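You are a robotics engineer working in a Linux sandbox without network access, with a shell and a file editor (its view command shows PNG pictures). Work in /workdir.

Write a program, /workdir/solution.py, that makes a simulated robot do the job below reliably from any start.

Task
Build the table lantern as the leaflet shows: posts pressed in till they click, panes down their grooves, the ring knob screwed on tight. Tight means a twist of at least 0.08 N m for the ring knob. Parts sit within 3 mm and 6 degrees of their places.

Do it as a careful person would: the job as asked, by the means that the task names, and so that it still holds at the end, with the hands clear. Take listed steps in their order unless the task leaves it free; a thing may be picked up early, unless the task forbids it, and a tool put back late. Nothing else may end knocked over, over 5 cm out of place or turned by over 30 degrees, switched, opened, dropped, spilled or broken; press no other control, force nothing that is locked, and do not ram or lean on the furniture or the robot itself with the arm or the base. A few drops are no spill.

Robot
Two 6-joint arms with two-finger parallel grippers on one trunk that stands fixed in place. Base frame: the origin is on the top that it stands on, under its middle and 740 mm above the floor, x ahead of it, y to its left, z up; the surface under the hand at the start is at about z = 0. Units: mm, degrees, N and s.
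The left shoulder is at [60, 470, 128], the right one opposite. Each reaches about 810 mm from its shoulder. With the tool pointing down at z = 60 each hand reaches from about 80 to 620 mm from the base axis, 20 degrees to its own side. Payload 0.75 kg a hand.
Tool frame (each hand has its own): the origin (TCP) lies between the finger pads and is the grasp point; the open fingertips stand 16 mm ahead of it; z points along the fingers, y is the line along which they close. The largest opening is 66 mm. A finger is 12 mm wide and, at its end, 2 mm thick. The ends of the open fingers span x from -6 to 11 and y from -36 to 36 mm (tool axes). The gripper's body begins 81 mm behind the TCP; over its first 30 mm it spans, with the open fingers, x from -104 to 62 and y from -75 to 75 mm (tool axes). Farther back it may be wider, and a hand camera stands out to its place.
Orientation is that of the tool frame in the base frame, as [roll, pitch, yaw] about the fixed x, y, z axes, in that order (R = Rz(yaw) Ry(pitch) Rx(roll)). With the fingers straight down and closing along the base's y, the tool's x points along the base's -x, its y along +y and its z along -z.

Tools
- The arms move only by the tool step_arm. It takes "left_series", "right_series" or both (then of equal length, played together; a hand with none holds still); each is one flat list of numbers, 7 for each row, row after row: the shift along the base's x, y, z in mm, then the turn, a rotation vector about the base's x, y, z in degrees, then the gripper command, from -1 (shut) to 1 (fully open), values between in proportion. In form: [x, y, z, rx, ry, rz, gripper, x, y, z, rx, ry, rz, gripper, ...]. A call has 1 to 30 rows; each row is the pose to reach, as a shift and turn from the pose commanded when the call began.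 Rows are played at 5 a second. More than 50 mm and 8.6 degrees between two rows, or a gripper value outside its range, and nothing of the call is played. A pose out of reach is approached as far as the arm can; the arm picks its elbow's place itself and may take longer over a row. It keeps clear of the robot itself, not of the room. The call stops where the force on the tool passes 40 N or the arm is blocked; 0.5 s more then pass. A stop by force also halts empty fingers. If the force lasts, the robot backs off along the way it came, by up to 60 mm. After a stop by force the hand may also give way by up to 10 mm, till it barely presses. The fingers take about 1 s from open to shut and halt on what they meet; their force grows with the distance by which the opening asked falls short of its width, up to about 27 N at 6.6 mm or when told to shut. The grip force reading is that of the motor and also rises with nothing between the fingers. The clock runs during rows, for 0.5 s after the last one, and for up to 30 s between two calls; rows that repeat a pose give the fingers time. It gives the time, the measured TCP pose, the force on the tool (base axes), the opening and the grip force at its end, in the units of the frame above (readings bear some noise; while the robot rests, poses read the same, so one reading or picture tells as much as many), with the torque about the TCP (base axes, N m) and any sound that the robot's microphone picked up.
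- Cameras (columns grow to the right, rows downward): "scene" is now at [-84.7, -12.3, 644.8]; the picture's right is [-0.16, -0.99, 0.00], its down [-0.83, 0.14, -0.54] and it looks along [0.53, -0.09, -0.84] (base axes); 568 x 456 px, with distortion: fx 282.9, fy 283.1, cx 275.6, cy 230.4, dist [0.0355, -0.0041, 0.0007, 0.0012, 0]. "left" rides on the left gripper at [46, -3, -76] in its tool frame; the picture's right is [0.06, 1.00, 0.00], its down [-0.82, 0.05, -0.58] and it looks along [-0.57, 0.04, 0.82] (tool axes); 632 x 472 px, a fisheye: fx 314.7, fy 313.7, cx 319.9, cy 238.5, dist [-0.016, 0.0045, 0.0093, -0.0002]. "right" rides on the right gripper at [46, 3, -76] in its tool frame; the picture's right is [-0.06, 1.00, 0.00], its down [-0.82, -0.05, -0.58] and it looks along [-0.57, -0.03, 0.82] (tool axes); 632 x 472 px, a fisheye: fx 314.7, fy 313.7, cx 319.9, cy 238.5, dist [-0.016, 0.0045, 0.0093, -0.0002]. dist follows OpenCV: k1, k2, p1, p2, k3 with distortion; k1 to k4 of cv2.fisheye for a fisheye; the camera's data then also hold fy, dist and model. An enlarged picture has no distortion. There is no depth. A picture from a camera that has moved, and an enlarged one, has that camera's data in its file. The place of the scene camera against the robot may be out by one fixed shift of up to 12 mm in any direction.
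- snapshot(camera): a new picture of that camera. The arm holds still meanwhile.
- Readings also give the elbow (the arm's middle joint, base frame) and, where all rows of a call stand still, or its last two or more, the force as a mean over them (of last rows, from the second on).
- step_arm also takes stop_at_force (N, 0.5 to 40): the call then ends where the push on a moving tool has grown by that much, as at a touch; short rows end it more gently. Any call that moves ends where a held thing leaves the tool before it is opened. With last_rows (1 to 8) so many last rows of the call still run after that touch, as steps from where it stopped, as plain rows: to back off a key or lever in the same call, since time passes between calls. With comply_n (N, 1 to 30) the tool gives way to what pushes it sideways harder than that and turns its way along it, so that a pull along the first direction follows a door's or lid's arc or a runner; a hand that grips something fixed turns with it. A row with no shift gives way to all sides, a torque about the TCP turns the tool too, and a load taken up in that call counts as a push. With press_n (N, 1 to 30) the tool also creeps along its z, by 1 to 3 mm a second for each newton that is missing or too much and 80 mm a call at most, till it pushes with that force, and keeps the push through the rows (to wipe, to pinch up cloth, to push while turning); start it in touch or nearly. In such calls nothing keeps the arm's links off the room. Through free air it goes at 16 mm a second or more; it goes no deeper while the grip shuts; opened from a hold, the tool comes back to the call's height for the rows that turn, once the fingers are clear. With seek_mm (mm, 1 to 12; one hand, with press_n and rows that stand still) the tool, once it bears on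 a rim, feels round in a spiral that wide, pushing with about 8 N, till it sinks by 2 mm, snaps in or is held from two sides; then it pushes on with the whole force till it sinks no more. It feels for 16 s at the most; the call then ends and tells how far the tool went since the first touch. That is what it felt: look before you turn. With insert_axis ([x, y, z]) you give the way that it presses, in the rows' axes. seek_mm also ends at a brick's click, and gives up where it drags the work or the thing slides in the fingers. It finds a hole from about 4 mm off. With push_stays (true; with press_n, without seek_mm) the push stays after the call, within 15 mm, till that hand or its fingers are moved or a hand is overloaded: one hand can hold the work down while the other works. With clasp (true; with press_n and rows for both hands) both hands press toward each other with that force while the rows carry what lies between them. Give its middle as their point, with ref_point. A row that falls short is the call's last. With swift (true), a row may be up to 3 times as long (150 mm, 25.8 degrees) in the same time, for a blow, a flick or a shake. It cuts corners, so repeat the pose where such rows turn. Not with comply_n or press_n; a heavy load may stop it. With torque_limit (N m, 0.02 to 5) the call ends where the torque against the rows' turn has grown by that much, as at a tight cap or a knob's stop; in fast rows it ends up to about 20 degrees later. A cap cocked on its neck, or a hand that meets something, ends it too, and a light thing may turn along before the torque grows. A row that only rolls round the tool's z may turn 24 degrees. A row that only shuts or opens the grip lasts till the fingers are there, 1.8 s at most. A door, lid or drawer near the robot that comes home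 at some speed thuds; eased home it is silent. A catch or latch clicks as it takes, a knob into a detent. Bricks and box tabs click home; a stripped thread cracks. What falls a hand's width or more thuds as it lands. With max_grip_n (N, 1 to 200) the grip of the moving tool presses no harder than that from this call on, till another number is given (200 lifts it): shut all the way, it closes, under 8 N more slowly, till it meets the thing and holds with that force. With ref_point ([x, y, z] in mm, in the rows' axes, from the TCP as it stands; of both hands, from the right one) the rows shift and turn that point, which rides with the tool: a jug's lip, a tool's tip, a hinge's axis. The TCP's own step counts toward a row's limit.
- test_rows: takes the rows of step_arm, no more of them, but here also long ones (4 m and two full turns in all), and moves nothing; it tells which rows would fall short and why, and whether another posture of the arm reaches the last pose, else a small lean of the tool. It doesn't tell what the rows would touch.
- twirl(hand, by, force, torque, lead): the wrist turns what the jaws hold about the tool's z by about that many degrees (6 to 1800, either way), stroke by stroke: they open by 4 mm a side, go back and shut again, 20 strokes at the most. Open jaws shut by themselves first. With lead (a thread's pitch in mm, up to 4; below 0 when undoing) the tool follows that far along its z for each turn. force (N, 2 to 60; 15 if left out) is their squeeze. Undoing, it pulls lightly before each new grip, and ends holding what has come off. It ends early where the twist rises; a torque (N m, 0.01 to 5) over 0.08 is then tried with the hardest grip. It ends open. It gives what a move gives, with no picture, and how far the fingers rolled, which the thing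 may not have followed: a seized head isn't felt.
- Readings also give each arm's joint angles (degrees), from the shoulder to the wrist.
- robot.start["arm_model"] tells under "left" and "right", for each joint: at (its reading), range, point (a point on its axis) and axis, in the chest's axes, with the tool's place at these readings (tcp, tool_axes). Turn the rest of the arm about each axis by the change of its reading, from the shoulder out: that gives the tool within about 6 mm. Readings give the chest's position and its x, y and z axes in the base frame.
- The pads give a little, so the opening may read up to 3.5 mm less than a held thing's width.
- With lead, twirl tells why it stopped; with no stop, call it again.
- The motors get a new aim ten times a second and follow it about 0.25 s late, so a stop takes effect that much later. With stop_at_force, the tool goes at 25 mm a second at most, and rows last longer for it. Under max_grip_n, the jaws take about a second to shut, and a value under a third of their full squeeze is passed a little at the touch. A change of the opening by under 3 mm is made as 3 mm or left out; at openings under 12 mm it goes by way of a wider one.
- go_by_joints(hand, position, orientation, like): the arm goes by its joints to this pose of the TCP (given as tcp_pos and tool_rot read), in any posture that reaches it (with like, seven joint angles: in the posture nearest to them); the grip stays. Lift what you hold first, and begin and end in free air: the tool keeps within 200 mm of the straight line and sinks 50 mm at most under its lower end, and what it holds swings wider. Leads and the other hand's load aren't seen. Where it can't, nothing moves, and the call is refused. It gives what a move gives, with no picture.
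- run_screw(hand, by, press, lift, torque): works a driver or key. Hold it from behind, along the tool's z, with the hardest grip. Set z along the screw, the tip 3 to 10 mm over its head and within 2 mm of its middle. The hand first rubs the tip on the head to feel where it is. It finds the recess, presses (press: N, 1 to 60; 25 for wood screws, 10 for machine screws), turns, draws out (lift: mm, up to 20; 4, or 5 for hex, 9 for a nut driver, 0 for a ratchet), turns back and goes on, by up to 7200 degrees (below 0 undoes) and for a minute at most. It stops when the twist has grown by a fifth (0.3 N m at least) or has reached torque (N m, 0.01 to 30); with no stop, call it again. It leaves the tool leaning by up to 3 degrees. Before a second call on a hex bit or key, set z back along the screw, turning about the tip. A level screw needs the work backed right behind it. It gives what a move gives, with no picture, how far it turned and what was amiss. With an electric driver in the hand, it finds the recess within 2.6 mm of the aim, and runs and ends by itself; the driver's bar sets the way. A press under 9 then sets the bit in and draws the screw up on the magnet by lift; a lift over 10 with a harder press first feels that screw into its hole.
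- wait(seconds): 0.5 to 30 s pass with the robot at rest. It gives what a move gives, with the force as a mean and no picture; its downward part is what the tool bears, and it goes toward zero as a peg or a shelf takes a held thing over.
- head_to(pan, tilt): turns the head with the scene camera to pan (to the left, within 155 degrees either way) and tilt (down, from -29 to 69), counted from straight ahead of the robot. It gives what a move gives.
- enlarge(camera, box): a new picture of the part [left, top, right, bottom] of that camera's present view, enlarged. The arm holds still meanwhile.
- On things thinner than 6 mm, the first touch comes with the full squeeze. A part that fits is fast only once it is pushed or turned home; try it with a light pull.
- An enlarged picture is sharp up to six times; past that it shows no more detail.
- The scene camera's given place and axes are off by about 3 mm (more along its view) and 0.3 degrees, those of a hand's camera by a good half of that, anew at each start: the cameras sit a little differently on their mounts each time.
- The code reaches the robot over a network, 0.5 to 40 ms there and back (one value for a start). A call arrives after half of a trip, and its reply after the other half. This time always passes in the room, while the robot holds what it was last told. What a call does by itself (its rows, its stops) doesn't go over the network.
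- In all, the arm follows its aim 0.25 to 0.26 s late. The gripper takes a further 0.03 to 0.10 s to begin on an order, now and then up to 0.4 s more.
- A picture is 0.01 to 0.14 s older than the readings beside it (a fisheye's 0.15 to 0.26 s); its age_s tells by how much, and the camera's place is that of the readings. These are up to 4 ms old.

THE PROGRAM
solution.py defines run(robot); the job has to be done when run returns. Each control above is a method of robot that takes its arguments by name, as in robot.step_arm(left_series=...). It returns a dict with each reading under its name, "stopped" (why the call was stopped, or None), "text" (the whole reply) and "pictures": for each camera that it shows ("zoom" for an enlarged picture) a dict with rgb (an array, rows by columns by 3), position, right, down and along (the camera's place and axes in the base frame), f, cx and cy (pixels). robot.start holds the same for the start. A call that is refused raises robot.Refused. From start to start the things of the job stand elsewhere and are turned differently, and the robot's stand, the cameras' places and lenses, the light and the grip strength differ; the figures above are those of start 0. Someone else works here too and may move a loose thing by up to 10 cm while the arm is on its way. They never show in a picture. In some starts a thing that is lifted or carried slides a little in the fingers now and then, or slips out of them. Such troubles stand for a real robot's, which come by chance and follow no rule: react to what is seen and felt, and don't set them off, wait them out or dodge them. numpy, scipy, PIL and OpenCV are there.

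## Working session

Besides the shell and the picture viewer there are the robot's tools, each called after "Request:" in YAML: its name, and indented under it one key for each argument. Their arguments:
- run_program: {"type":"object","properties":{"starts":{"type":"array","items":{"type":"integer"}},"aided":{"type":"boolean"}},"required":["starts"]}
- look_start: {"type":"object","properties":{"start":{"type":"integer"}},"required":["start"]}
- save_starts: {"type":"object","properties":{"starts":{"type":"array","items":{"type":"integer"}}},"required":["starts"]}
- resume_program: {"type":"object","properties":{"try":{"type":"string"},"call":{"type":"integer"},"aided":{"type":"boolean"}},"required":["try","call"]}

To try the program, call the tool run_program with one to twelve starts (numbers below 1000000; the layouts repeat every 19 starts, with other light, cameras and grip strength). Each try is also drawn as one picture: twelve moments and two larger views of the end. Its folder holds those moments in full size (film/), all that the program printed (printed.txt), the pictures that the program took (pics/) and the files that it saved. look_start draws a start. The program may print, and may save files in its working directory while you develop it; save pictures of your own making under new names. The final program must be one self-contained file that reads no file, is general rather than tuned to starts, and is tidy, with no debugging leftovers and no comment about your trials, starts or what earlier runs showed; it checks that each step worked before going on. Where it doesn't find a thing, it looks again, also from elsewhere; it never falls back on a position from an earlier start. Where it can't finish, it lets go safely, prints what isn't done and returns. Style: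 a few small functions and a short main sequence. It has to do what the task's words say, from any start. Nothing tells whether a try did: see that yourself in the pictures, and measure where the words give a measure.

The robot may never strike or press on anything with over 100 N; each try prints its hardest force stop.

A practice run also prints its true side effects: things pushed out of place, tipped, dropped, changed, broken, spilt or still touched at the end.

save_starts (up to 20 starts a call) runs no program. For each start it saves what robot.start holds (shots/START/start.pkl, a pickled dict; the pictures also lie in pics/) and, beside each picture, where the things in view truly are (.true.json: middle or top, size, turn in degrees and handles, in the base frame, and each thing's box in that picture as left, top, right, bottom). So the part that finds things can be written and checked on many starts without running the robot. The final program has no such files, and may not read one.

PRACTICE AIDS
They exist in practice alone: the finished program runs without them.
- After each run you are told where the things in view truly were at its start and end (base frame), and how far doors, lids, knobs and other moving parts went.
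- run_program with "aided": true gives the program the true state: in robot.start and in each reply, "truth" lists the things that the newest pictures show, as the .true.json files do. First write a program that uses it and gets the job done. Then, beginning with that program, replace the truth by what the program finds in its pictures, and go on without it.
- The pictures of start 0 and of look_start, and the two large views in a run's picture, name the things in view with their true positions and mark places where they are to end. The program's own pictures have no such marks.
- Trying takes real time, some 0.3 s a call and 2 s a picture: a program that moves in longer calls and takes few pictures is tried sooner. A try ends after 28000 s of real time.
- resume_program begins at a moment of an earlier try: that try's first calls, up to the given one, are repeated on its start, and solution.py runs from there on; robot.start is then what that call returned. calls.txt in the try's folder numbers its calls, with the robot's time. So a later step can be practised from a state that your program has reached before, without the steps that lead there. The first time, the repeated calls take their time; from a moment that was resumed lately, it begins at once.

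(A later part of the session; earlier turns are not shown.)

```bash
cd /workdir && ls && wc -l src/*.py && cat src/j_job.py
```

```text
build.py
dev
ed.py
fits.sh
last.sh
lg.py
mont.py
names.py
pano
pics
runs
shots
solution.py
src
start0
   75 src/a_geo.py
   99 src/b2_parts.py
   70 src/b_shapes.py
  164 src/c_vision.py
   64 src/d_kin.py
  208 src/e_world.py
  180 src/f_arm.py
   95 src/g_plan.py
  214 src/h_parts.py
  444 src/j_job.py
 1613 total


# ---------------------------------------------------------------- finding the things

TABLE = np.array([*itertools.product(range(-40, 601, 80), range(-560, 561, 80), (0, 100)), (700, -300, 280), (700, 300, 280)])


class Bench:
    """The robot and the things on its table."""

    def __init__(self, robot):
        belief = Belief()
        Thing(belief, 'robot', robot_shape())
        self.scene = Camera(belief, robot, 'scene', None, camera_pose(robot.start['pictures']['scene']), spread(7, 0.3))
        self.hands = self.left, self.right = [Hand(belief, robot, side) for side in ('left', 'right')]
        self.left.other, self.right.other = self.right, self.left
        self.parts = [Part(belief, kind) for kind in (LEAFLET, BASE, POST_BOARD, PANE_BOARD, ROOF, FRAME, CANDLE, KNOB)]
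        _, self.base, self.post_board, self.pane_board, self.roof, self.frame, self.candle, self.knob = self.parts
        self.posts = [Part(belief, POST, self.post_board, shift(x, 0, 21), spread([0.4, 0.4, 0.2], 1)) for x in SLOTS]
        self.panes = [Part(belief, PANE, self.pane_board, shift(x, 0, 25) @ turn(y=-1.75) @ turn(z=90) @ shift(z=-18),
                           spread([0.7, 0.5, 0.3], [1.5, 0.2, 0.4])) for x in SLOTS]
        self.everything = self.parts + self.posts + self.panes


def park(hand):
    rest = np.array([5 * hand.linkage.signs[0], -35, 75, 0, 110, 0])
    if np.abs(hand.q - rest).max() > 5:
        travel(hand, rest)


def peer(hand, point, yaws=range(0, 360, 15), distance=280):
    """Takes the hand's camera to the easiest place from which it sees the point along one of these yaws."""
    for farther in (0, 70, 140):
        poses = holds(point, yaws, range(-40, 11, 10), apply(hand.camera.local, [0, 0, distance + farther]))
        cost = effort(hand, poses[None])
        cost[cost < np.inf] += 25 * crowding(clearance(hand, hand.angles(poses[cost < np.inf]), hand_balls(66)), 35)
        if cost.min() < np.inf:
            hand.opening = 66
            return travel(hand, hand.angles(poses[cost.argmin()]))
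    raise Trouble(f'the {hand.name} hand has no place to look from')


def locate(camera, view, part):
    """Looks for the part where it should be, then where it may have dropped into, then all over the table."""
    if camera.see(view, part):
        return True
    before = part.parent, part.local
    for parent, local in part.haunts:
        part.put(parent, local, spread(1, 1))
        if camera.see(view, part):
            return True
        part.put(*before, spread(2, 2))
    return camera.discover(view, part)


def find(bench, first=0):
    """Looks for all that stands loose: with the scene camera and, failing that, with the cameras of empty hands."""
    parts = [part for part in bench.everything if (part.parent is None or part.haunts) and not part.hold]
    for hand in np.roll([None, bench.right, bench.left], -first):
        if parts and not (hand and hand.load):
            if hand:
                peer(hand, hand.linkage.shoulder * [4, 0.4, 0], distance=480)
            camera = hand.camera if hand else bench.scene
            view = camera.view(TABLE, 500 if hand else 850)
            parts = [part for part in parts if not locate(camera, view, part)]
            if hand:
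                park(hand)


def require(parts):
    for part in parts:
        if part.pose[2, 3] > 1000:
            raise Trouble(f'cannot find the {part.name}')


def survey(bench):
    """Finds everything, and learns how each arm errs from looks at things that the scene camera has seen."""
    for hand in bench.hands:
        hand.find_aim()
        hand.swing([hand.q - 15 * SHOULDER])
        park(hand)
        hand.camera.look(hand)
    find(bench)
    require(bench.parts)
    for hand, thing in ((bench.right, bench.roof), (bench.left, bench.post_board)):
        for target in (thing, bench.base):
            with contextlib.suppress(Trouble):
                peer(hand, target.pose[:3, 3], distance=330)
                hand.camera.look(target)
        park(hand)


def confirm(bench, hands, *things):
    """Looks at the things with the hands' cameras and, if none of them finds one, with the scene camera."""
    for thing, found in zip(things, np.any([hand.camera.look(*things) for hand in hands], 0)):
        if not found and not bench.scene.look(thing)[0]:
            raise Trouble(f'the {thing.name} is not where it was expected')


def find_wick(bench, candle):
    """Tells the ends of a lying candle apart by the pale wick."""
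    hand, flip = bench.left if candle.pose[1, 3] > 0 else bench.right, shift(z=70) @ turn(y=180)
    peer(hand, apply(candle.pose, [0, 0, 35]), yaw_of(candle.pose @ turn(y=-90)) + np.array([0, 180, *either(15, 165, 150)]), 240)
    if (inv(candle.pose) @ hand.camera.pose)[2, 3] < 35:
        candle.put(None, candle.pose @ flip, candle.slack() / 4 + spread(0.2, 0.2))
    confirm(bench, [hand], candle)
    spots = apply(candle.pose, [[x, y, 72] for x, y in itertools.product(np.linspace(-5, 5, 21), repeat=2)])
    view = hand.camera.view(apply(candle.pose, circle(25, 70)))
    u, v = np.clip(view.project(spots), 0, view.size - 1).astype(int).T
    paleness = cv2.blur(view.rgb, (3, 3))[v, u, 2] / (cv2.blur(view.rgb, (3, 3))[v, u, 0] + 1.0)
    DBG.append(np.percentile(paleness, [50, 97]))
    if np.percentile(paleness, 97) < 1.2 * np.median(paleness):
        candle.put(None, candle.pose @ flip, candle.slack() / 16 + spread(0.2, 0.2))


# ---------------------------------------------------------------- taking and passing

def grips(hand, grip):
    """Whether the fingers stand as far apart as they do in this grip."""
    return max(grip.width - 5, grip.width / 3) < hand.gap < grip.width + 3


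def check_hold(part):
    if not grips(part.hold.hand, part.hold.grip):
        raise Trouble(f'the {part.name} is not in the fingers')


def close_on(part, hold):
    """Shuts the fingers, which centre the part between them."""
    hand, grip, pose = hold
    hand.grip(0)
    if not grips(hand, grip):
        raise Trouble(f'the fingers have missed the {part.name}')
    part.attach(hand)
    part.hold = hold
    part.doubt(part.in_fingers([0.3, 5, 0.3], [5, 0.3, 5]))
    hand.belief.learn(hand, part, inv(pose), inv(part.in_fingers([100, 0.3, 100], [0.3, 100, 0.4])))


def grab(part, hold, seen):
    """Closes the hand on the part, guided by looks at the things in seen."""
    hand, grip, pose = hold
    hand.opening = grip.opening
    travel(hand, hand.angles(part.pose @ pose @ shift(z=-grip.depth - 15)))
    if not hand.camera.look(*seen)[0]:
        raise Trouble(f'the {seen[0].name} is not where it was expected')
    hand.line(part.pose @ pose @ shift(z=-grip.depth), 20)
    hand.line(part.pose @ pose, 10)
    hand.camera.look(*seen)
    hand.settle(part.pose @ pose, PAD, 1.5)
    close_on(part, hold)


def back_off(hand):
    """Takes the hand clear of other things: up with a load, else backward."""
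    for _ in range(8):
        if clearance(hand, hand.q) < 8:
            hand.line(shift(z=20) @ hand.pose if hand.load else hand.pose @ shift(z=-20), 7)


def pick(part, hold):
    """Grips the part and lifts it clear of where it stood."""
    origin = [(part.parent, part.local)] if part.parent else []
    grab(part, hold, [part.parent, part] if part.parent else [part])
    part.haunts, part.started = origin, False
    hold.hand.line(shift(z=40) @ hold.hand.pose, 6, hold=2)
    back_off(hold.hand)
    check_hold(part)


def hand_over(part, hold):
    """Passes the part to the other hand in the air."""
    (giver, given, _), (taker, grip, pose), random = part.hold, hold, np.random.default_rng(0)
    park(taker)
    meetings = poses_of(shift(300, 0, 240), np.c_[random.uniform(-130, 130, (8000, 3)),
                                                  Rotation.random(8000, 0).as_rotvec(degrees=True)])
    giving = np.array([meetings @ inv(part.local) @ shift(z=z) for z in (0, -60)])
    getting = np.array([meetings @ pose @ shift(z=z) for z in (0, -grip.depth - 15)])
    cost = effort(giver, giving) + effort(taker, getting)
    cost += meetings[:, 2, 2] < (0.8 if part.kind is PANE else -1)
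    best = np.argsort(cost)[:min(60, np.isfinite(cost).sum())]
    room = np.minimum(clearance(giver, giver.angles(giving[:, best])),
                      clearance(taker, taker.angles(getting[:, best]), grip.balls, [part])).min(0)
    if not (room > 30).any():
        raise Trouble(f'the hands cannot meet to pass the {part.name}')
    travel(giver, giver.angles(giving[0, best[np.argmin(cost[best] + 10 * crowding(room, 30))]]))
    check_hold(part)
    part.doubt(part.in_fingers(0.5, 2))
    giver.camera.look(part)
    grab(part, hold, [giver] if part.kind is PANE else [part])
    giver.grip(given.opening)
    giver.line(giver.pose @ shift(z=-60), 12)
    park(giver)


def move_base(bench):
    """Drags the base, bearing half its weight, till it stands where the hands reach all its places."""
    base, grip = bench.base, BASE.grips[0]
    for _ in range(4):
        site = choose_site(bench.hands, base, places(bench))
        if norm(twist_of(inv(base.pose) @ site)) < 2:
            return
        ends = np.array([base.pose @ grip.holds @ shift(z=-grip.depth - 15), base.pose @ grip.holds, site @ grip.holds])
        along = np.abs(ends[1, :, :3, 1] @ (site - base.pose)[:3, 3])
        cost = np.array([strain(hand, grip, ends, [base], -along / 30) for hand in bench.hands])
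        if cost.min() == np.inf:
            raise Trouble('no hand can move the base')
        h, i = np.unravel_index(cost.argmin(), cost.shape)
        hand = bench.hands[h]
        grab(base, Hold(hand, grip, grip.holds[i]), [base])
        try:
            lift = hand.lean(-6, PAD)
            hand.bias = hand.bias + lift
            hand.play([hand.aim + lift] * 2)
            hand.line(site @ inv(base.local), 5, free=False, hold=3)
            hand.bias = hand.bias - lift
            hand.play([hand.aim - lift] * 2)
        finally:
            hand.grip(grip.opening)
            base.leave(None, shift(*base.pose[:2, 3]) @ turn(z=yaw_of(base.pose)), spread([5, 5, 0.2], [0.1, 0.1, 10]))
        hand.line(hand.pose @ shift(z=-grip.depth - 15))
        confirm(bench, [hand], base)
        park(hand)
        bench.scene.look(base)


# ---------------------------------------------------------------- putting in

def offset(part, seat, place):
    """The part's twist from its place on the seat."""
    return twist_of(inv(seat.pose @ place) @ part.pose)


def lowering(hand, part, mm):
    """The turn of the shoulder that lowers the part by so much."""
    return SHOULDER * np.degrees(mm / norm((part.pose[:3, 3] - hand.linkage.shoulder)[:2]))


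def line_up(hand, part, seat, place, height):
    """Holds the part this high over what takes it, so that the shoulder alone will lower it to its entry."""
    kind = part.kind
    q = hand.angles(seat.pose @ place @ shift(z=kind.entry) @ inv(part.local))
    hand.settle(hand.pose_at(q - lowering(hand, part, kind.clear - kind.entry + height)), apply(part.local, [0, 0, kind.foot]))


def enter(hand, part, seat, place):
    """Lowers the part through its entry, at first by the shoulder alone, so that the other joints stay
    where they stick; tells whether it went in."""
    drop = offset(part, seat, place)[2] - part.kind.entry + 4
    arc = np.linspace(hand.q, hand.q + lowering(hand, part, drop), int(drop / 2) + 1)[1:]
    end = seat.pose @ place @ shift(z=part.kind.entry - 10) @ inv(part.local)
    onward = [] if part.kind is KNOB else hand.straight(hand.pose_at(arc[-1]), end, 3)
    hand.follow([*arc, arc[-1], *onward], free=False)
    return offset(part, seat, place)[2] < part.kind.entry - (1 if part.kind is KNOB else 4.5)


def put_in(bench, hand, part, seat, place):
    """Brings the held part over its place, watched by the other hand's camera too, and slides it home."""
    kind, above = part.kind, seat.pose @ place @ shift(z=part.kind.clear)
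    travel(hand, hand.angles(above @ inv(part.local)) - 3 * SHOULDER)
    check_hold(part)
    yaws = yaw_of(above) + np.array(either(45, 135, 15)) if kind is PANE else range(0, 360, 15)
    with contextlib.suppress(Trouble):
        peer(hand.other, apply(above, [0, 0, 10]), yaws)
    for _ in range(4):
        part.doubt(part.in_fingers([1.5, 0.2, 1.5], [0.3, 1.5, 0.3]))
        confirm(bench, [hand, hand.other], seat, part)
        line_up(hand, part, seat, place, 5)
        for camera in (hand.camera, hand.other.camera):
            camera.look(seat, part)
        line_up(hand, part, seat, place, 4)
        hand.heard = ''
        if enter(hand, part, seat, place):
            break
        hand.line(seat.pose @ place @ shift(z=kind.clear + 7) @ inv(part.local), 5)
        check_hold(part)
    else:
        raise Trouble(f'the {part.name} does not enter')
    for z in [z for z in (80, 40, -2) if z < kind.entry and kind is not KNOB]:
        hand.line(seat.pose @ place @ shift(z=z) @ inv(part.local), 4, free=False)
        if offset(part, seat, place)[2] > z + 7:
            raise Trouble(f'the {part.name} sticks')


def press_home(hand, post):
    """Bears down on the post, harder each time, till it clicks."""
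    for newtons in (10, 14, 18, 22, 26):
        if 'snap' not in hand.heard and 'click' not in hand.heard:
            aim, lean = hand.aim, hand.lean(newtons, post.local[:3, 3])
            hand.play([aim + share * lean for share in (0.3, 0.6, 0.8, 0.9, 1, 1, 1, 1, 0.6, 0.3, 0)])
    if 'snap' not in hand.heard and 'click' not in hand.heard:
        raise Trouble('a post does not click')


def regrip(hand, knob, roof, place):
    """Lets go of the ring, rolls back by half a turn and pinches it again."""
    hold, before = knob.hold, yaw_of(inv(roof.pose) @ knob.pose)
    hand.grip(46)
    height = np.clip(offset(knob, roof, place)[2] - 0.5, 0, 6.4)
    knob.leave(roof, place @ shift(z=height) @ turn(z=before + 180), spread([0.3, 0.3, 1], [0.5, 0.5, 3]))
    hand.spin(-180)
    hand.camera.look(roof, knob)
    hand.settle(knob.pose @ hold.pose, (0, 0, 0), 1.2)
    hand.relax(hand.lean(2, PAD))
    close_on(knob, hold)


def screw_on(hand, knob, roof, place):
    """Turns the knob down its stud till it is tight."""
    hand.relax(hand.lean(2, PAD))
    for step in range(200):
        if hand.joints.reading[5] > 150:
            regrip(hand, knob, roof, place)
        hand.spin(20)
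        knob.started = True
        DBG.append(('screw', 20 * step + 20, hand.gap, hand.reply[hand.name + '_ft_torque'], hand.reply[hand.name + '_force'], offset(knob, roof, place)[:5]))
        if abs(hand.reply[hand.name + '_ft_torque'][2]) > 0.3:
            return
    raise Trouble('the knob does not get tight')


def let_go(hand, part, seat, place):
    """Opens and withdraws."""
    grip = part.hold.grip
    hand.relax()
    hand.grip(grip.opening)
    part.leave(seat, place, spread([1, 1, 2], [1, 1, 15]) if part.kind is KNOB else spread(1, 1))
    hand.line(hand.pose @ shift(z=-grip.depth), 12, hold=2)


def install(bench, parts, seat, place):
    """Puts one of these like parts in its place, going on with one that is begun, and strikes it from the list."""
    require(parts)
    for hand in bench.hands:
        park(hand)
    if parts[0].kind is CANDLE and parts[0].pose[2, 2] < 0.5 and not parts[0].hold:
        find_wick(bench, parts[0])
    begun = [part for part in parts if part.hold or part.parent is seat]
    (_, part, chain), place = choose(bench.hands, begun or parts, seat.pose @ place)
    hand, place = chain[-1].hand, inv(seat.pose) @ place
    if part.started and part.parent is seat:
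        grab(part, chain[-1], [seat, part])
    else:
        if not part.hold:
            pick(part, chain[0])
        for hold in chain[1:]:
            hand_over(part, hold)
        if part.kind is KNOB:
            place = place @ turn(z=hand.angles(seat.pose @ place @ inv(part.local))[5] + 160)
        part.haunts.append((seat, place))
        put_in(bench, hand, part, seat, place)
    if part.kind is POST:
        press_home(hand, part)
    if part.kind is KNOB:
        screw_on(hand, part, seat, shift(z=66))
        place = place @ turn(z=yaw_of(inv(seat.pose @ place) @ part.pose))
    let_go(hand, part, seat, place)
    confirm(bench, [hand, hand.other], seat, part)
    miss = offset(part, seat, place)
    DBG.append(('sits', miss))
    if part.kind is not POST and (norm(miss[:3]) > 2.5 or np.degrees(np.arccos(pose_of(miss)[2, 2])) > 4):
        raise Trouble(f'the {part.name} does not sit in its place')
    part.haunts = []
    parts.remove(part)


# ---------------------------------------------------------------- when something goes wrong

def free_hands(bench):
    """Takes both arms away from what they may touch; what is no longer in the fingers counts as lost."""
    for hand in bench.hands:
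        if hand.load and not grips(hand, hand.load.hold.grip):
            hand.load.lose()
        elif hand.load and hand.load.started:
            hand.load.leave(bench.roof, inv(bench.roof.pose) @ hand.load.pose, spread(1, 3))
    for hand in sorted(bench.hands, key=lambda hand: bool(hand.load)):
        with contextlib.suppress(Trouble):
            if not hand.load and hand.opening == 0:
                hand.grip(min(66, hand.gap + 20))
            back_off(hand)
            park(hand)


def persist(bench, step, *arguments):
    """Does a step; after a trouble it finds out where everything is now, and tries again."""
    for attempt in range(5):
        try:
            if attempt:
                free_hands(bench)
                find(bench, max(0, attempt - 2))
            return step(bench, *arguments)
        except Trouble as trouble:
            print('Trouble:', trouble)
    raise Trouble('giving up')


def set_down(hand):
    """Puts a held part back in its board or, failing that, on a free spot of the table."""
    part = hand.load
    spots = [parent.pose @ local for parent, local in part.haunts[:1] if parent.kind in (POST_BOARD, PANE_BOARD)]
    spots += [shift(x, y) @ rest for x in range(150, 500, 60) for y in range(-400, 401, 80) for rest in part.kind.rests[::2]]
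    for spot in spots:
        q = hand.angles(np.array([shift(z=z) @ spot @ inv(part.local) for z in (25, 0)]))
        if hand.spare(q).min() > 1 and clearance(hand, q[0]) > 5 and clearance(hand, q[1], part.hold.grip.balls, [part]) > 0:
            travel(hand, q[0])
            hand.settle(hand.pose_at(q[0]), part.local[:3, 3])
            hand.line(spot @ inv(part.local), 4, free=False)
            return let_go(hand, part, None, spot)
    raise Trouble(f'there is no place to set the {part.name} down')


# ---------------------------------------------------------------- the job

def places(bench):
    """The leaflet's steps: the like parts of which one is taken, and its place on the base; far corners first."""
    corners = sorted(square(50, 24), key=lambda p: -norm(apply(bench.base.pose, p) - bench.left.linkage.shoulder))
    return ([([bench.candle], shift(z=24))] + [(bench.posts, shift(*corner)) for corner in corners]
            + [(bench.panes, turn(z=yaw) @ shift(0, 50, 24)) for yaw in QUARTERS]
            + [([bench.frame], shift(z=139.3)), ([bench.roof], shift(z=143.3)), ([bench.knob], shift(z=209.3))])


def build(bench, steps):
    for parts, place in steps[:]:
        seat, place = (bench.roof, shift(z=66)) if parts[0] is bench.knob else (bench.base, place)
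        persist(bench, install, parts, seat, place)
        steps.pop(0)


def run(robot):
    bench = Bench(robot)
    steps = places(bench)
    try:
        persist(bench, survey)
        persist(bench, move_base)
        steps = places(bench)
        build(bench, steps)
    except Trouble:
        print('Not done:', ', '.join(parts[0].name for parts, _ in steps))
        free_hands(bench)
        for hand in bench.hands:
            with contextlib.suppress(Trouble):
                if hand.load:
                    set_down(hand)
    free_hands(bench)
```

```bash
cd /workdir && cat src/a_geo.py src/b_shapes.py src/b2_parts.py src/c_vision.py
```

```text
import collections
import contextlib
import dataclasses
import functools
import itertools

import cv2
import numpy as np
from scipy.linalg import block_diag
from scipy.sparse.csgraph import dijkstra
from scipy.spatial import ConvexHull
from scipy.spatial.distance import cdist
from scipy.spatial.transform import Rotation

inv, norm = np.linalg.inv, np.linalg.norm


class Trouble(Exception):
    """A step did not work out."""


# ---------------------------------------------------------------- poses (4 x 4, mm and degrees)

def shift(x=0.0, y=0.0, z=0.0):
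    T = np.eye(4)
    T[:3, 3] = x, y, z
    return T


def turn(x=0.0, y=0.0, z=0.0):
    T = np.eye(4)
    T[:3, :3] = Rotation.from_rotvec([x, y, z], degrees=True).as_matrix()
    return T


def pose_of(twist):
    return shift(*twist[:3]) @ turn(*twist[3:])


def twist_of(T):
    return np.r_[T[:3, 3], Rotation.from_matrix(T[:3, :3]).as_rotvec(degrees=True)]


def apply(T, points):
    """Points of frame T in its parent frame; T may be a stack of poses."""
    moved = np.asarray(points, float) @ np.swapaxes(T[..., :3, :3], -1, -2)
    return moved + (T[:3, 3] if T.ndim == 2 else T[..., None, :3, 3])


def between(A, B, share):
    """The pose that share of the way from A to B."""
    return A @ pose_of(share * twist_of(inv(A) @ B))


def yaw_of(T):
    return np.degrees(np.arctan2(T[1, 0], T[0, 0]))


def carry(T):
    """The 6 x 6 matrix that turns a small twist in frame T into one in T's parent frame."""
    A = np.kron(np.eye(2), T[:3, :3])
    A[:3, 3:] = np.radians(np.cross(T[:3, 3], T[:3, :3].T).T)
    return A


def spread(mm, degrees):
    """Covariance of a twist with these standard deviations."""
    return np.diag(np.r_[np.broadcast_to(mm, 3), np.broadcast_to(degrees, 3)] ** 2.0)



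def turned(T, cov):
    """The covariance of a twist along the base frame's axes, in the axes of the pose T."""
    A = np.kron(np.eye(2), T[:3, :3].T)
    return A @ cov @ A.T

# ---------------------------------------------------------------- shapes of the parts

class Shape:
    """Points along the edges that pictures show, convex solids that hide, and boxes to keep clear of."""

    def __init__(self):
        self.solids, self.boxes = [], []
        self.points, self.along = np.zeros((0, 3)), np.zeros((0, 3))
        self.faces, self.round = np.zeros((0, 2, 3)), np.zeros(0, bool)

    def edge(self, a, b, faces=np.zeros((2, 3)), is_round=False):
        n = int(np.ceil(norm(b - a) / 1.5))
        self.points = np.vstack([self.points, a + np.outer((np.arange(n) + 0.5) / n, b - a)])
        self.along = np.vstack([self.along, np.tile((b - a) / norm(b - a), (n, 1))])
        self.faces = np.concatenate([self.faces, np.tile(faces, (n, 1, 1))])
        self.round = np.r_[self.round, [is_round] * n]

    def outline(self, corners, faces=np.zeros((2, 3))):
        for a, b in zip(corners, np.roll(corners, 1, 0)):
            self.edge(a, b, faces)
        return self

    def solid(self, *rings, edges=True):
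        hull = ConvexHull(np.vstack(rings))
        self.solids.append(np.unique(hull.equations.round(6), axis=0))
        for i, neighbours in enumerate(hull.neighbors if edges else ()):
            for j in neighbours[neighbours > i]:
                faces = hull.equations[[i, j], :3]
                if faces[0] @ faces[1] < 0.99999:
                    ends = hull.points[np.intersect1d(hull.simplices[i], hull.simplices[j])]
                    self.edge(*ends, faces, faces[0] @ faces[1] > 0.9)
        return self

    def box(self, half, low, high, x=0.0, y=0.0):
        self.boxes.append((shift(x, y, (low + high) / 2), np.r_[np.broadcast_to(half, 2), (high - low) / 2]))
        return self

    def add(self, other, T=np.eye(4)):
        self.boxes += [(T @ middle, half) for middle, half in other.boxes]
        self.solids += [planes @ inv(T) for planes in other.solids]
        self.points = np.vstack([self.points, apply(T, other.points)])
        self.along = np.vstack([self.along, other.along @ T[:3, :3].T])
        self.faces = np.concatenate([self.faces, other.faces @ T[:3, :3].T])
        self.round = np.r_[self.round, other.round]
        return self

    def gaps(self, points):
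        """At least so far are the points from the solids."""
        return np.min([(planes[:, :3].astype(np.float32) @ points.T + planes[:, 3:].astype(np.float32)).max(0)
                       for planes in self.solids], 0)

    def hides(self, eye, points):
        hidden = np.zeros(len(points), bool)
        for planes in self.solids:
            rate = (points - eye) @ planes[:, :3].T
            cross = -(planes[:, :3] @ eye + planes[:, 3] + 0.08) / np.where(rate == 0, 1e-12, rate)
            hidden |= np.where(rate < 0, cross, 0).max(1) < np.where(rate >= 0, cross, 1).min(1).clip(max=1)
        return hidden


def square(half, z, x=0.0, y=0.0):
    """Corners of a level square, or of a rectangle if half is a pair."""
    return np.c_[np.array([[1, 1], [-1, 1], [-1, -1], [1, -1]]) * half + [x, y], [z] * 4].astype(float)


def circle(radius, z, sides=48):
    a = np.arange(sides) * 2 * np.pi / sides
    return np.c_[radius * np.cos(a), radius * np.sin(a), [z] * sides]



def base_shape():
    S = Shape().solid(square(66, 4.5), square(66, 22.9)).outline(square(65, 24))
    S.solid(circle(24, 24), circle(24, 34)).outline(circle(20.6, 34))
    for x, y, _ in square(50, 0):
        S.outline(square(5.77, 24, x, y)).outline(square(4.77, 22.9, x, y))
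    return S.box(66, 0, 24).box(20, 24, 34)


def candle_shape():
    return Shape().solid(circle(20, 0), circle(20, 70)).box(18, 0, 70).box(2, 70, 77)


def post_shape():
    S = Shape()
    for yaw in QUARTERS:
        S.add(Shape().solid(square(3, 0, 5, 5), square(3, 110.3, 5, 5), square(2.05, 115.3, 5.95, 5.95)), turn(z=yaw))
    return S.solid(square(4, -13.5), square(4, 122.4), square(2.2, 124.2)).box(8, 0, 115).box(4, -14, 124)


def pane_shape():
    """The glass hardly shows, so the edges are those of the print on one face."""
    S = Shape()
    for half, angle in (((39.5, 53.5), 0), ((36.5, 50.5), 0), ((1, 30), 0), ((1, 30), 60), ((1, 30), 120)):
        S.add(Shape().outline(square(half, 0), FLAT), shift(0, -1.5, 57) @ turn(x=90) @ turn(z=angle))
    return S.box((45.5, 1.5), 0, 114)


def frame_shape():
    S = Shape()
    for yaw in QUARTERS:
        bar = Shape().solid(square((61, 10.5), 0, 0, 50.5), square((61, 10.5), 12, 0, 50.5), edges=False)
        for half in (61, 40):
            bar.edge(np.array([half, half, 0.]), np.array([half, half, 12.]))
        S.add(bar.outline(square(4.4, 12, 50, 50)).box((61, 10.5), 0, 12, 0, 50.5), turn(z=yaw))
    for half, z in itertools.product((61, 40), (0, 12)):
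        S.outline(square(half, z))
    return S


def roof_shape():
    S = Shape().solid(square(58, 8), square(58, 11)).solid(square(56, 11), square(17, 45))
    S.solid(square(16.9, 45), square(16.9, 66)).solid(circle(3, 66, 24), circle(3, 74.3, 24))
    return S.box(39, 0, 8).box(58, 8, 14).box(40, 14, 30).box(17, 30, 66).box(3, 66, 75)


def knob_shape():
    S = Shape().solid(circle(12, 0), circle(12, 9), circle(6.7, 14)).outline(circle(4.4, 0, 24))
    rings = [apply(shift(z=29) @ turn(y=a) @ shift(x=13.9), circle(2.95, 0, 16)) for a in range(0, 360, 15)]
    for ring, after in zip(rings, rings[1:] + rings[:1]):
        P, way = Shape().solid(ring, after), (after - ring).mean(0)
        keep = np.abs(P.along @ way) > 0.9 * norm(way)
        P.points, P.along, P.faces, P.round = P.points[keep], P.along[keep], P.faces[keep], P.round[keep] | True
        S.add(P)
    return S.box(11, 0, 12).box((17, 3), 12, 46)


def board_shape(half, height, slot):
    S = Shape().solid(square(half, 0), square(half, height - 0.7), square(np.subtract(half, 0.7), height))
    for x in SLOTS:
        S.outline(square(slot, height, x))
    return S.box(half, 0, height)


def leaflet_shape():
    sheet = Shape().outline(square((210, 148), 0)).box((210, 148), -5, 0)
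    return Shape().add(sheet, shift(0, -19, 135) @ turn(x=61.3)).box((210, 96), 0, 30)


@functools.lru_cache(64)
def hand_shape(gap, sweep=0):
    """The gripper in its tool frame, with the space that its fingers sweep in opening by so much more."""
    S = Shape()
    for side in (1, -1):
        tip, middle, root = (np.array([[x, side * (gap / 2 + y), z] for x in xs for y in np.add(ys, [0, sweep / 2])])
                             for xs, ys, z in FINGER)
        S.solid(tip, middle).solid(middle, root, edges=False)
    keep = S.points[:, 2] > -28
    S.points, S.along, S.faces, S.round = S.points[keep], S.along[keep], S.faces[keep], S.round[keep]
    for half, x, front, back in (((20, 75), 0, -58, -100), ((80, 28), -36, -82, -135), ((36, 36), 0, -82, -235)):
        S.solid(square(half, front, x), square(half, back, x), edges=False)
    return S


def hand_balls(gap):
    """Balls (x, y, z, radius) that cover the gripper in its tool frame, the fingers' first."""
    z = np.r_[15.7, 8, 0, np.arange(-10, -70, -10)]
    xs, ys, zs = (np.array(v) for v in zip(*FINGER))
    balls = [np.c_[np.interp(-z, -zs, x), side * (gap / 2 + np.interp(-z, -zs, y)), z, 0 * z]
             for x in xs.T for y in ys.T for side in (1, -1)]
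    balls += [[[0, y, -84, 22] for y in (-56, -28, 0, 28, 56)], [[x, 0, -108, 30] for x in (-86, -45, 0)]]
    return np.vstack([*balls, [[50, 0, -76, 15], [0, 0, -150, 38], [0, 0, -200, 38]]])


FLAT = np.array([[0, 0, 1], [0, 0, -1]])
QUARTERS = 0, 90, 180, 270
SLOTS = -75, -25, 25, 75
FINGER = ((-1.27, 8.58), (0, 1.4), 15.7), ((-16.1, 17.8), (3.65, 20.8), -30), ((-26, 25), (5, 28), -58)

# ---------------------------------------------------------------- fitting shapes to pictures

BINS = 12


class View:
    """An undistorted picture, its camera's pose and, by direction, the edge nearest to each pixel."""

    def __init__(self, picture, pose):
        self.pose, self.rgb = pose, picture['rgb']
        self.f, self.centre = picture['f'], np.array([picture['cx'], picture['cy']])
        self.size = np.array(self.rgb.shape[1::-1])
        place, angle = find_edges(self.rgb)
        self.edges = np.vstack([place, [[1e4, 1e4]]]).astype(np.float32)
        self.nearest = np.full((BINS, *self.rgb.shape[:2]), -1, np.int32)
        pixel = np.clip(np.rint(place).astype(int), 0, self.size - 1)
        for b in range(BINS):
            chosen = np.flatnonzero(np.abs((angle - b * 180 / BINS + 90) % 180 - 90) < 17)
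            if len(chosen):
                index = np.full(self.rgb.shape[:2], -1, np.int32)
                index[pixel[chosen, 1], pixel[chosen, 0]] = chosen
                _, label = cv2.distanceTransformWithLabels((index < 0).astype(np.uint8), cv2.DIST_L2, 5,
                                                           labelType=cv2.DIST_LABEL_PIXEL)
                self.nearest[b] = index[index >= 0][label - 1]

    def pixels(self, in_camera):
        return self.f * in_camera[..., :2] / np.maximum(in_camera[..., 2:], 1.0) + self.centre

    def project(self, points):
        return self.pixels(apply(inv(self.pose), points))

    def inside(self, pixels, margin=4):
        return ((pixels > margin) & (pixels < self.size - 1 - margin)).all(-1)

    def to_edge(self, pixels, normals):
        """The way from each pixel to the nearest edge that runs across its normal."""
        b = np.rint(np.arctan2(normals[..., 1], normals[..., 0]) * (BINS / np.pi)).astype(int) % BINS
        at = np.clip(pixels + 0.5, 0, self.size - 1).astype(int)
        return self.edges[self.nearest[b, at[..., 1], at[..., 0]]] - pixels


def find_edges(rgb):
    """Sub-pixel places of a picture's colour edges and the directions of their normals."""
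    smooth = cv2.GaussianBlur(np.log(rgb.astype(np.float32) + 25), (0, 0), 1.0)
    gx, gy = (cv2.Scharr(smooth, -1, *d, scale=1 / 32) for d in ((1, 0), (0, 1)))
    xx, xy, yy = ((a * b).mean(2) for a, b in ((gx, gx), (gx, gy), (gy, gy)))
    strength = np.sqrt((xx + yy + np.hypot(xx - yy, 2 * xy)) / 2)
    xx, xy, yy = (cv2.GaussianBlur(m, (0, 0), 1.2) for m in (xx, xy, yy))
    angle = np.arctan2(2 * xy, xx - yy) / 2
    u, v = np.meshgrid(*(np.arange(n, dtype=np.float32) for n in rgb.shape[1::-1]))
    nu, nv = np.cos(angle), np.sin(angle)
    before, after = (cv2.remap(strength, u + s * nu, v + s * nv, cv2.INTER_LINEAR,
                               borderMode=cv2.BORDER_REPLICATE) for s in (-1, 1))
    clear = np.hypot(xx - yy, 2 * xy) > 0.7 * (xx + yy)
    on = (strength > before) & (strength >= after) & clear & (strength > max(0.012, 3 * np.median(strength)))
    step = (after - before)[on] / (2 * (2 * strength - before - after)[on])
    return np.c_[u[on] + step * nu[on], v[on] + step * nv[on]], np.degrees(angle[on])


def visible(view, shape, T, others, most):
    """Edge points and their directions, in the shape's frame, that the view shows of it at pose T."""
    eye = (inv(T) @ view.pose)[:3, 3]
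    sight = shape.points - eye
    sight /= norm(sight, axis=1, keepdims=True)
    first, second = np.einsum('nij,nj->in', shape.faces, sight)
    edge_on = (shape.faces.prod(1).sum(1) < -0.99) & (np.abs(first) < 0.22)
    keep = (~shape.round | (first * second < 0)) & ~edge_on & (norm(np.cross(shape.along, sight), axis=1) > 0.1)
    keep &= view.inside(view.project(apply(T, shape.points))) & (apply(inv(view.pose) @ T, shape.points)[:, 2] > 20)
    index = np.flatnonzero(keep)[::1 + keep.sum() // (6 * most)]
    for other, place in ((shape, T), *others):
        into = inv(place) @ T
        index = index[~other.hides(apply(into, eye), apply(into, shape.points[index]))]
    cell = (view.project(apply(T, shape.points[index])) // 4).astype(int)
    index = index[np.sort(np.unique(cell @ [1, 4096], return_index=True)[1])]
    index = index[np.linspace(0, len(index) - 1, min(most, len(index))).astype(int)]
    return shape.points[index], shape.along[index]


def misfit(view, samples, poses, slopes=True):
    """For each pose and edge point: the distance to the picture's edge, its part along the normal,
    and how that part changes with a twist of the shape."""
    points, along = (s.astype(np.float32) for s in samples)
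    M = (inv(view.pose) @ poses).astype(np.float32)
    back = M[:, :3, :3].transpose(0, 2, 1)
    p, d = points @ back + M[:, None, :3, 3], along @ back
    depth = np.maximum(p[..., 2:], 1.0)
    ray = p[..., :2] / depth
    normal = (d[..., :2] - ray * d[..., 2:])[..., ::-1] * np.float32([-1, 1])
    normal /= np.hypot(normal[..., :1], normal[..., 1:]) + 1e-9
    way = view.to_edge(view.f * ray + view.centre.astype(np.float32), normal)
    across = (way * normal).sum(-1)
    distance = np.maximum(np.abs(across), np.hypot(way[..., 0], way[..., 1]) - 1.5)
    if not slopes:
        return distance
    pull = (np.concatenate([normal, -(normal * ray).sum(-1, keepdims=True)], -1) * (view.f / depth)) @ M[:, :3, :3]
    return distance, across, np.concatenate([pull, np.radians(np.cross(points, pull))], -1)


def poses_of(T, twists):
    P = np.tile(np.eye(4), (len(twists), 1, 1))
    P[:, :3, :3] = Rotation.from_rotvec(twists[:, 3:], degrees=True).as_matrix()
    P[:, :3, 3] = twists[:, :3]
    return T @ P


def match(distance, reach):
    """The share of the edge points that lie within about this reach (pixels) of an edge."""
    return np.exp(-(distance / reach) ** 2 / 2).mean(1)


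def descend(view, samples, T, prior, twists, reaches):
    """Draws each of the twists of T to the edges within ever shorter reach."""
    for reach in reaches:
        distance, across, slope = (x.astype(float) for x in misfit(view, samples, poses_of(T, twists)))
        weight = 1 / (1 + (distance / reach) ** 2) ** 2
        pull = (slope * weight[..., None]).transpose(0, 2, 1) / (reach ** 2 * max(1, distance.shape[1] / 150))
        sureness = pull @ slope
        twists = twists + np.linalg.solve(sureness + prior, pull @ across[..., None] - prior @ twists[..., None])[..., 0]
    return twists, match(distance, reach), sureness


Fit = collections.namedtuple('Fit', 'pose score sureness', defaults=(0.0, None))


def fit(view, shape, T, cov, others, tries=2500):
    """The shape's pose near T, the share of its edges found there and the pose's inverse covariance;
    cov is the covariance of T's error as a twist in the shape's frame."""
    samples, prior, random = visible(view, shape, T, others, 200), inv(cov), np.random.default_rng(0)
    if len(samples[0]) < 20:
        return Fit(T)
    slope = misfit(view, samples, T[None])[2][0]
    reach = np.clip(np.sqrt(np.mean((slope @ cov * slope).sum(1))) / 4, 2, 14)
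    twists = random.multivariate_normal(np.zeros(6), cov, tries, method='cholesky')
    score = match(misfit(view, [s[::2] for s in samples], poses_of(T, twists), False), reach)
    twists = np.vstack([np.zeros(6), twists[np.argsort(-score)[:60]]])
    twists, score, _ = descend(view, samples, T, prior, twists, np.geomspace(1.5 * reach, 1.5, 9))
    for count in (40, 20):
        best = twists[np.argmax(score - 0.004 * (twists @ prior * twists).sum(1))]
        samples = visible(view, shape, T @ pose_of(best), others, 500)
        if len(samples[0]) < 20:
            return Fit(T)
        sureness = descend(view, samples, T, prior, best[None], [4.0])[2][0]
        twists = np.vstack([best, random.multivariate_normal(best, inv(sureness / 30 + prior), count, method='cholesky')])
        twists, score, sureness = descend(view, samples, T, prior, twists, [3, 2, 1.5, 1, 1, 1])
    i = np.argmax(score - 0.004 * (twists @ prior * twists).sum(1))
    return Fit(T @ pose_of(twists[i]), score[i], sureness[i])


def search(view, shape, rests, others):
    """Where on the table, and in which of these resting poses, a shape fits best; and that fit."""
    steps, likely = np.array(list(itertools.product(range(-78, 80, 4), repeat=2))), []
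    for x, y, rest in itertools.product(range(20, 680, 160), range(-480, 481, 160), rests):
        poses = np.tile(shift(x, y) @ rest, (len(steps), 1, 1))
        samples = visible(view, shape, poses[0], (), 64)
        if len(samples[0]) >= 20:
            poses[:, :2, 3] += steps
            poses = poses[np.argsort(-match(misfit(view, [s[::4] for s in samples], poses, False), 3.5))[:80]]
            score = match(misfit(view, samples, poses, False), 3.5)
            likely.append((score.max(), poses[score.argmax()]))
    likely = [T for _, T in sorted(likely, key=lambda c: -c[0])[:200]
              if box_gaps(apply(T, shape.points.mean(0, keepdims=True)), boxes_of(others)) > 5]
    fits = [(T, fit(view, shape, T, turned(T, spread([3, 3, 6], [0.7, 0.7, 5])), others, 200)) for T in likely[:16]]
    return max(fits, key=lambda c: c[1].score, default=(None, Fit(None)))
```

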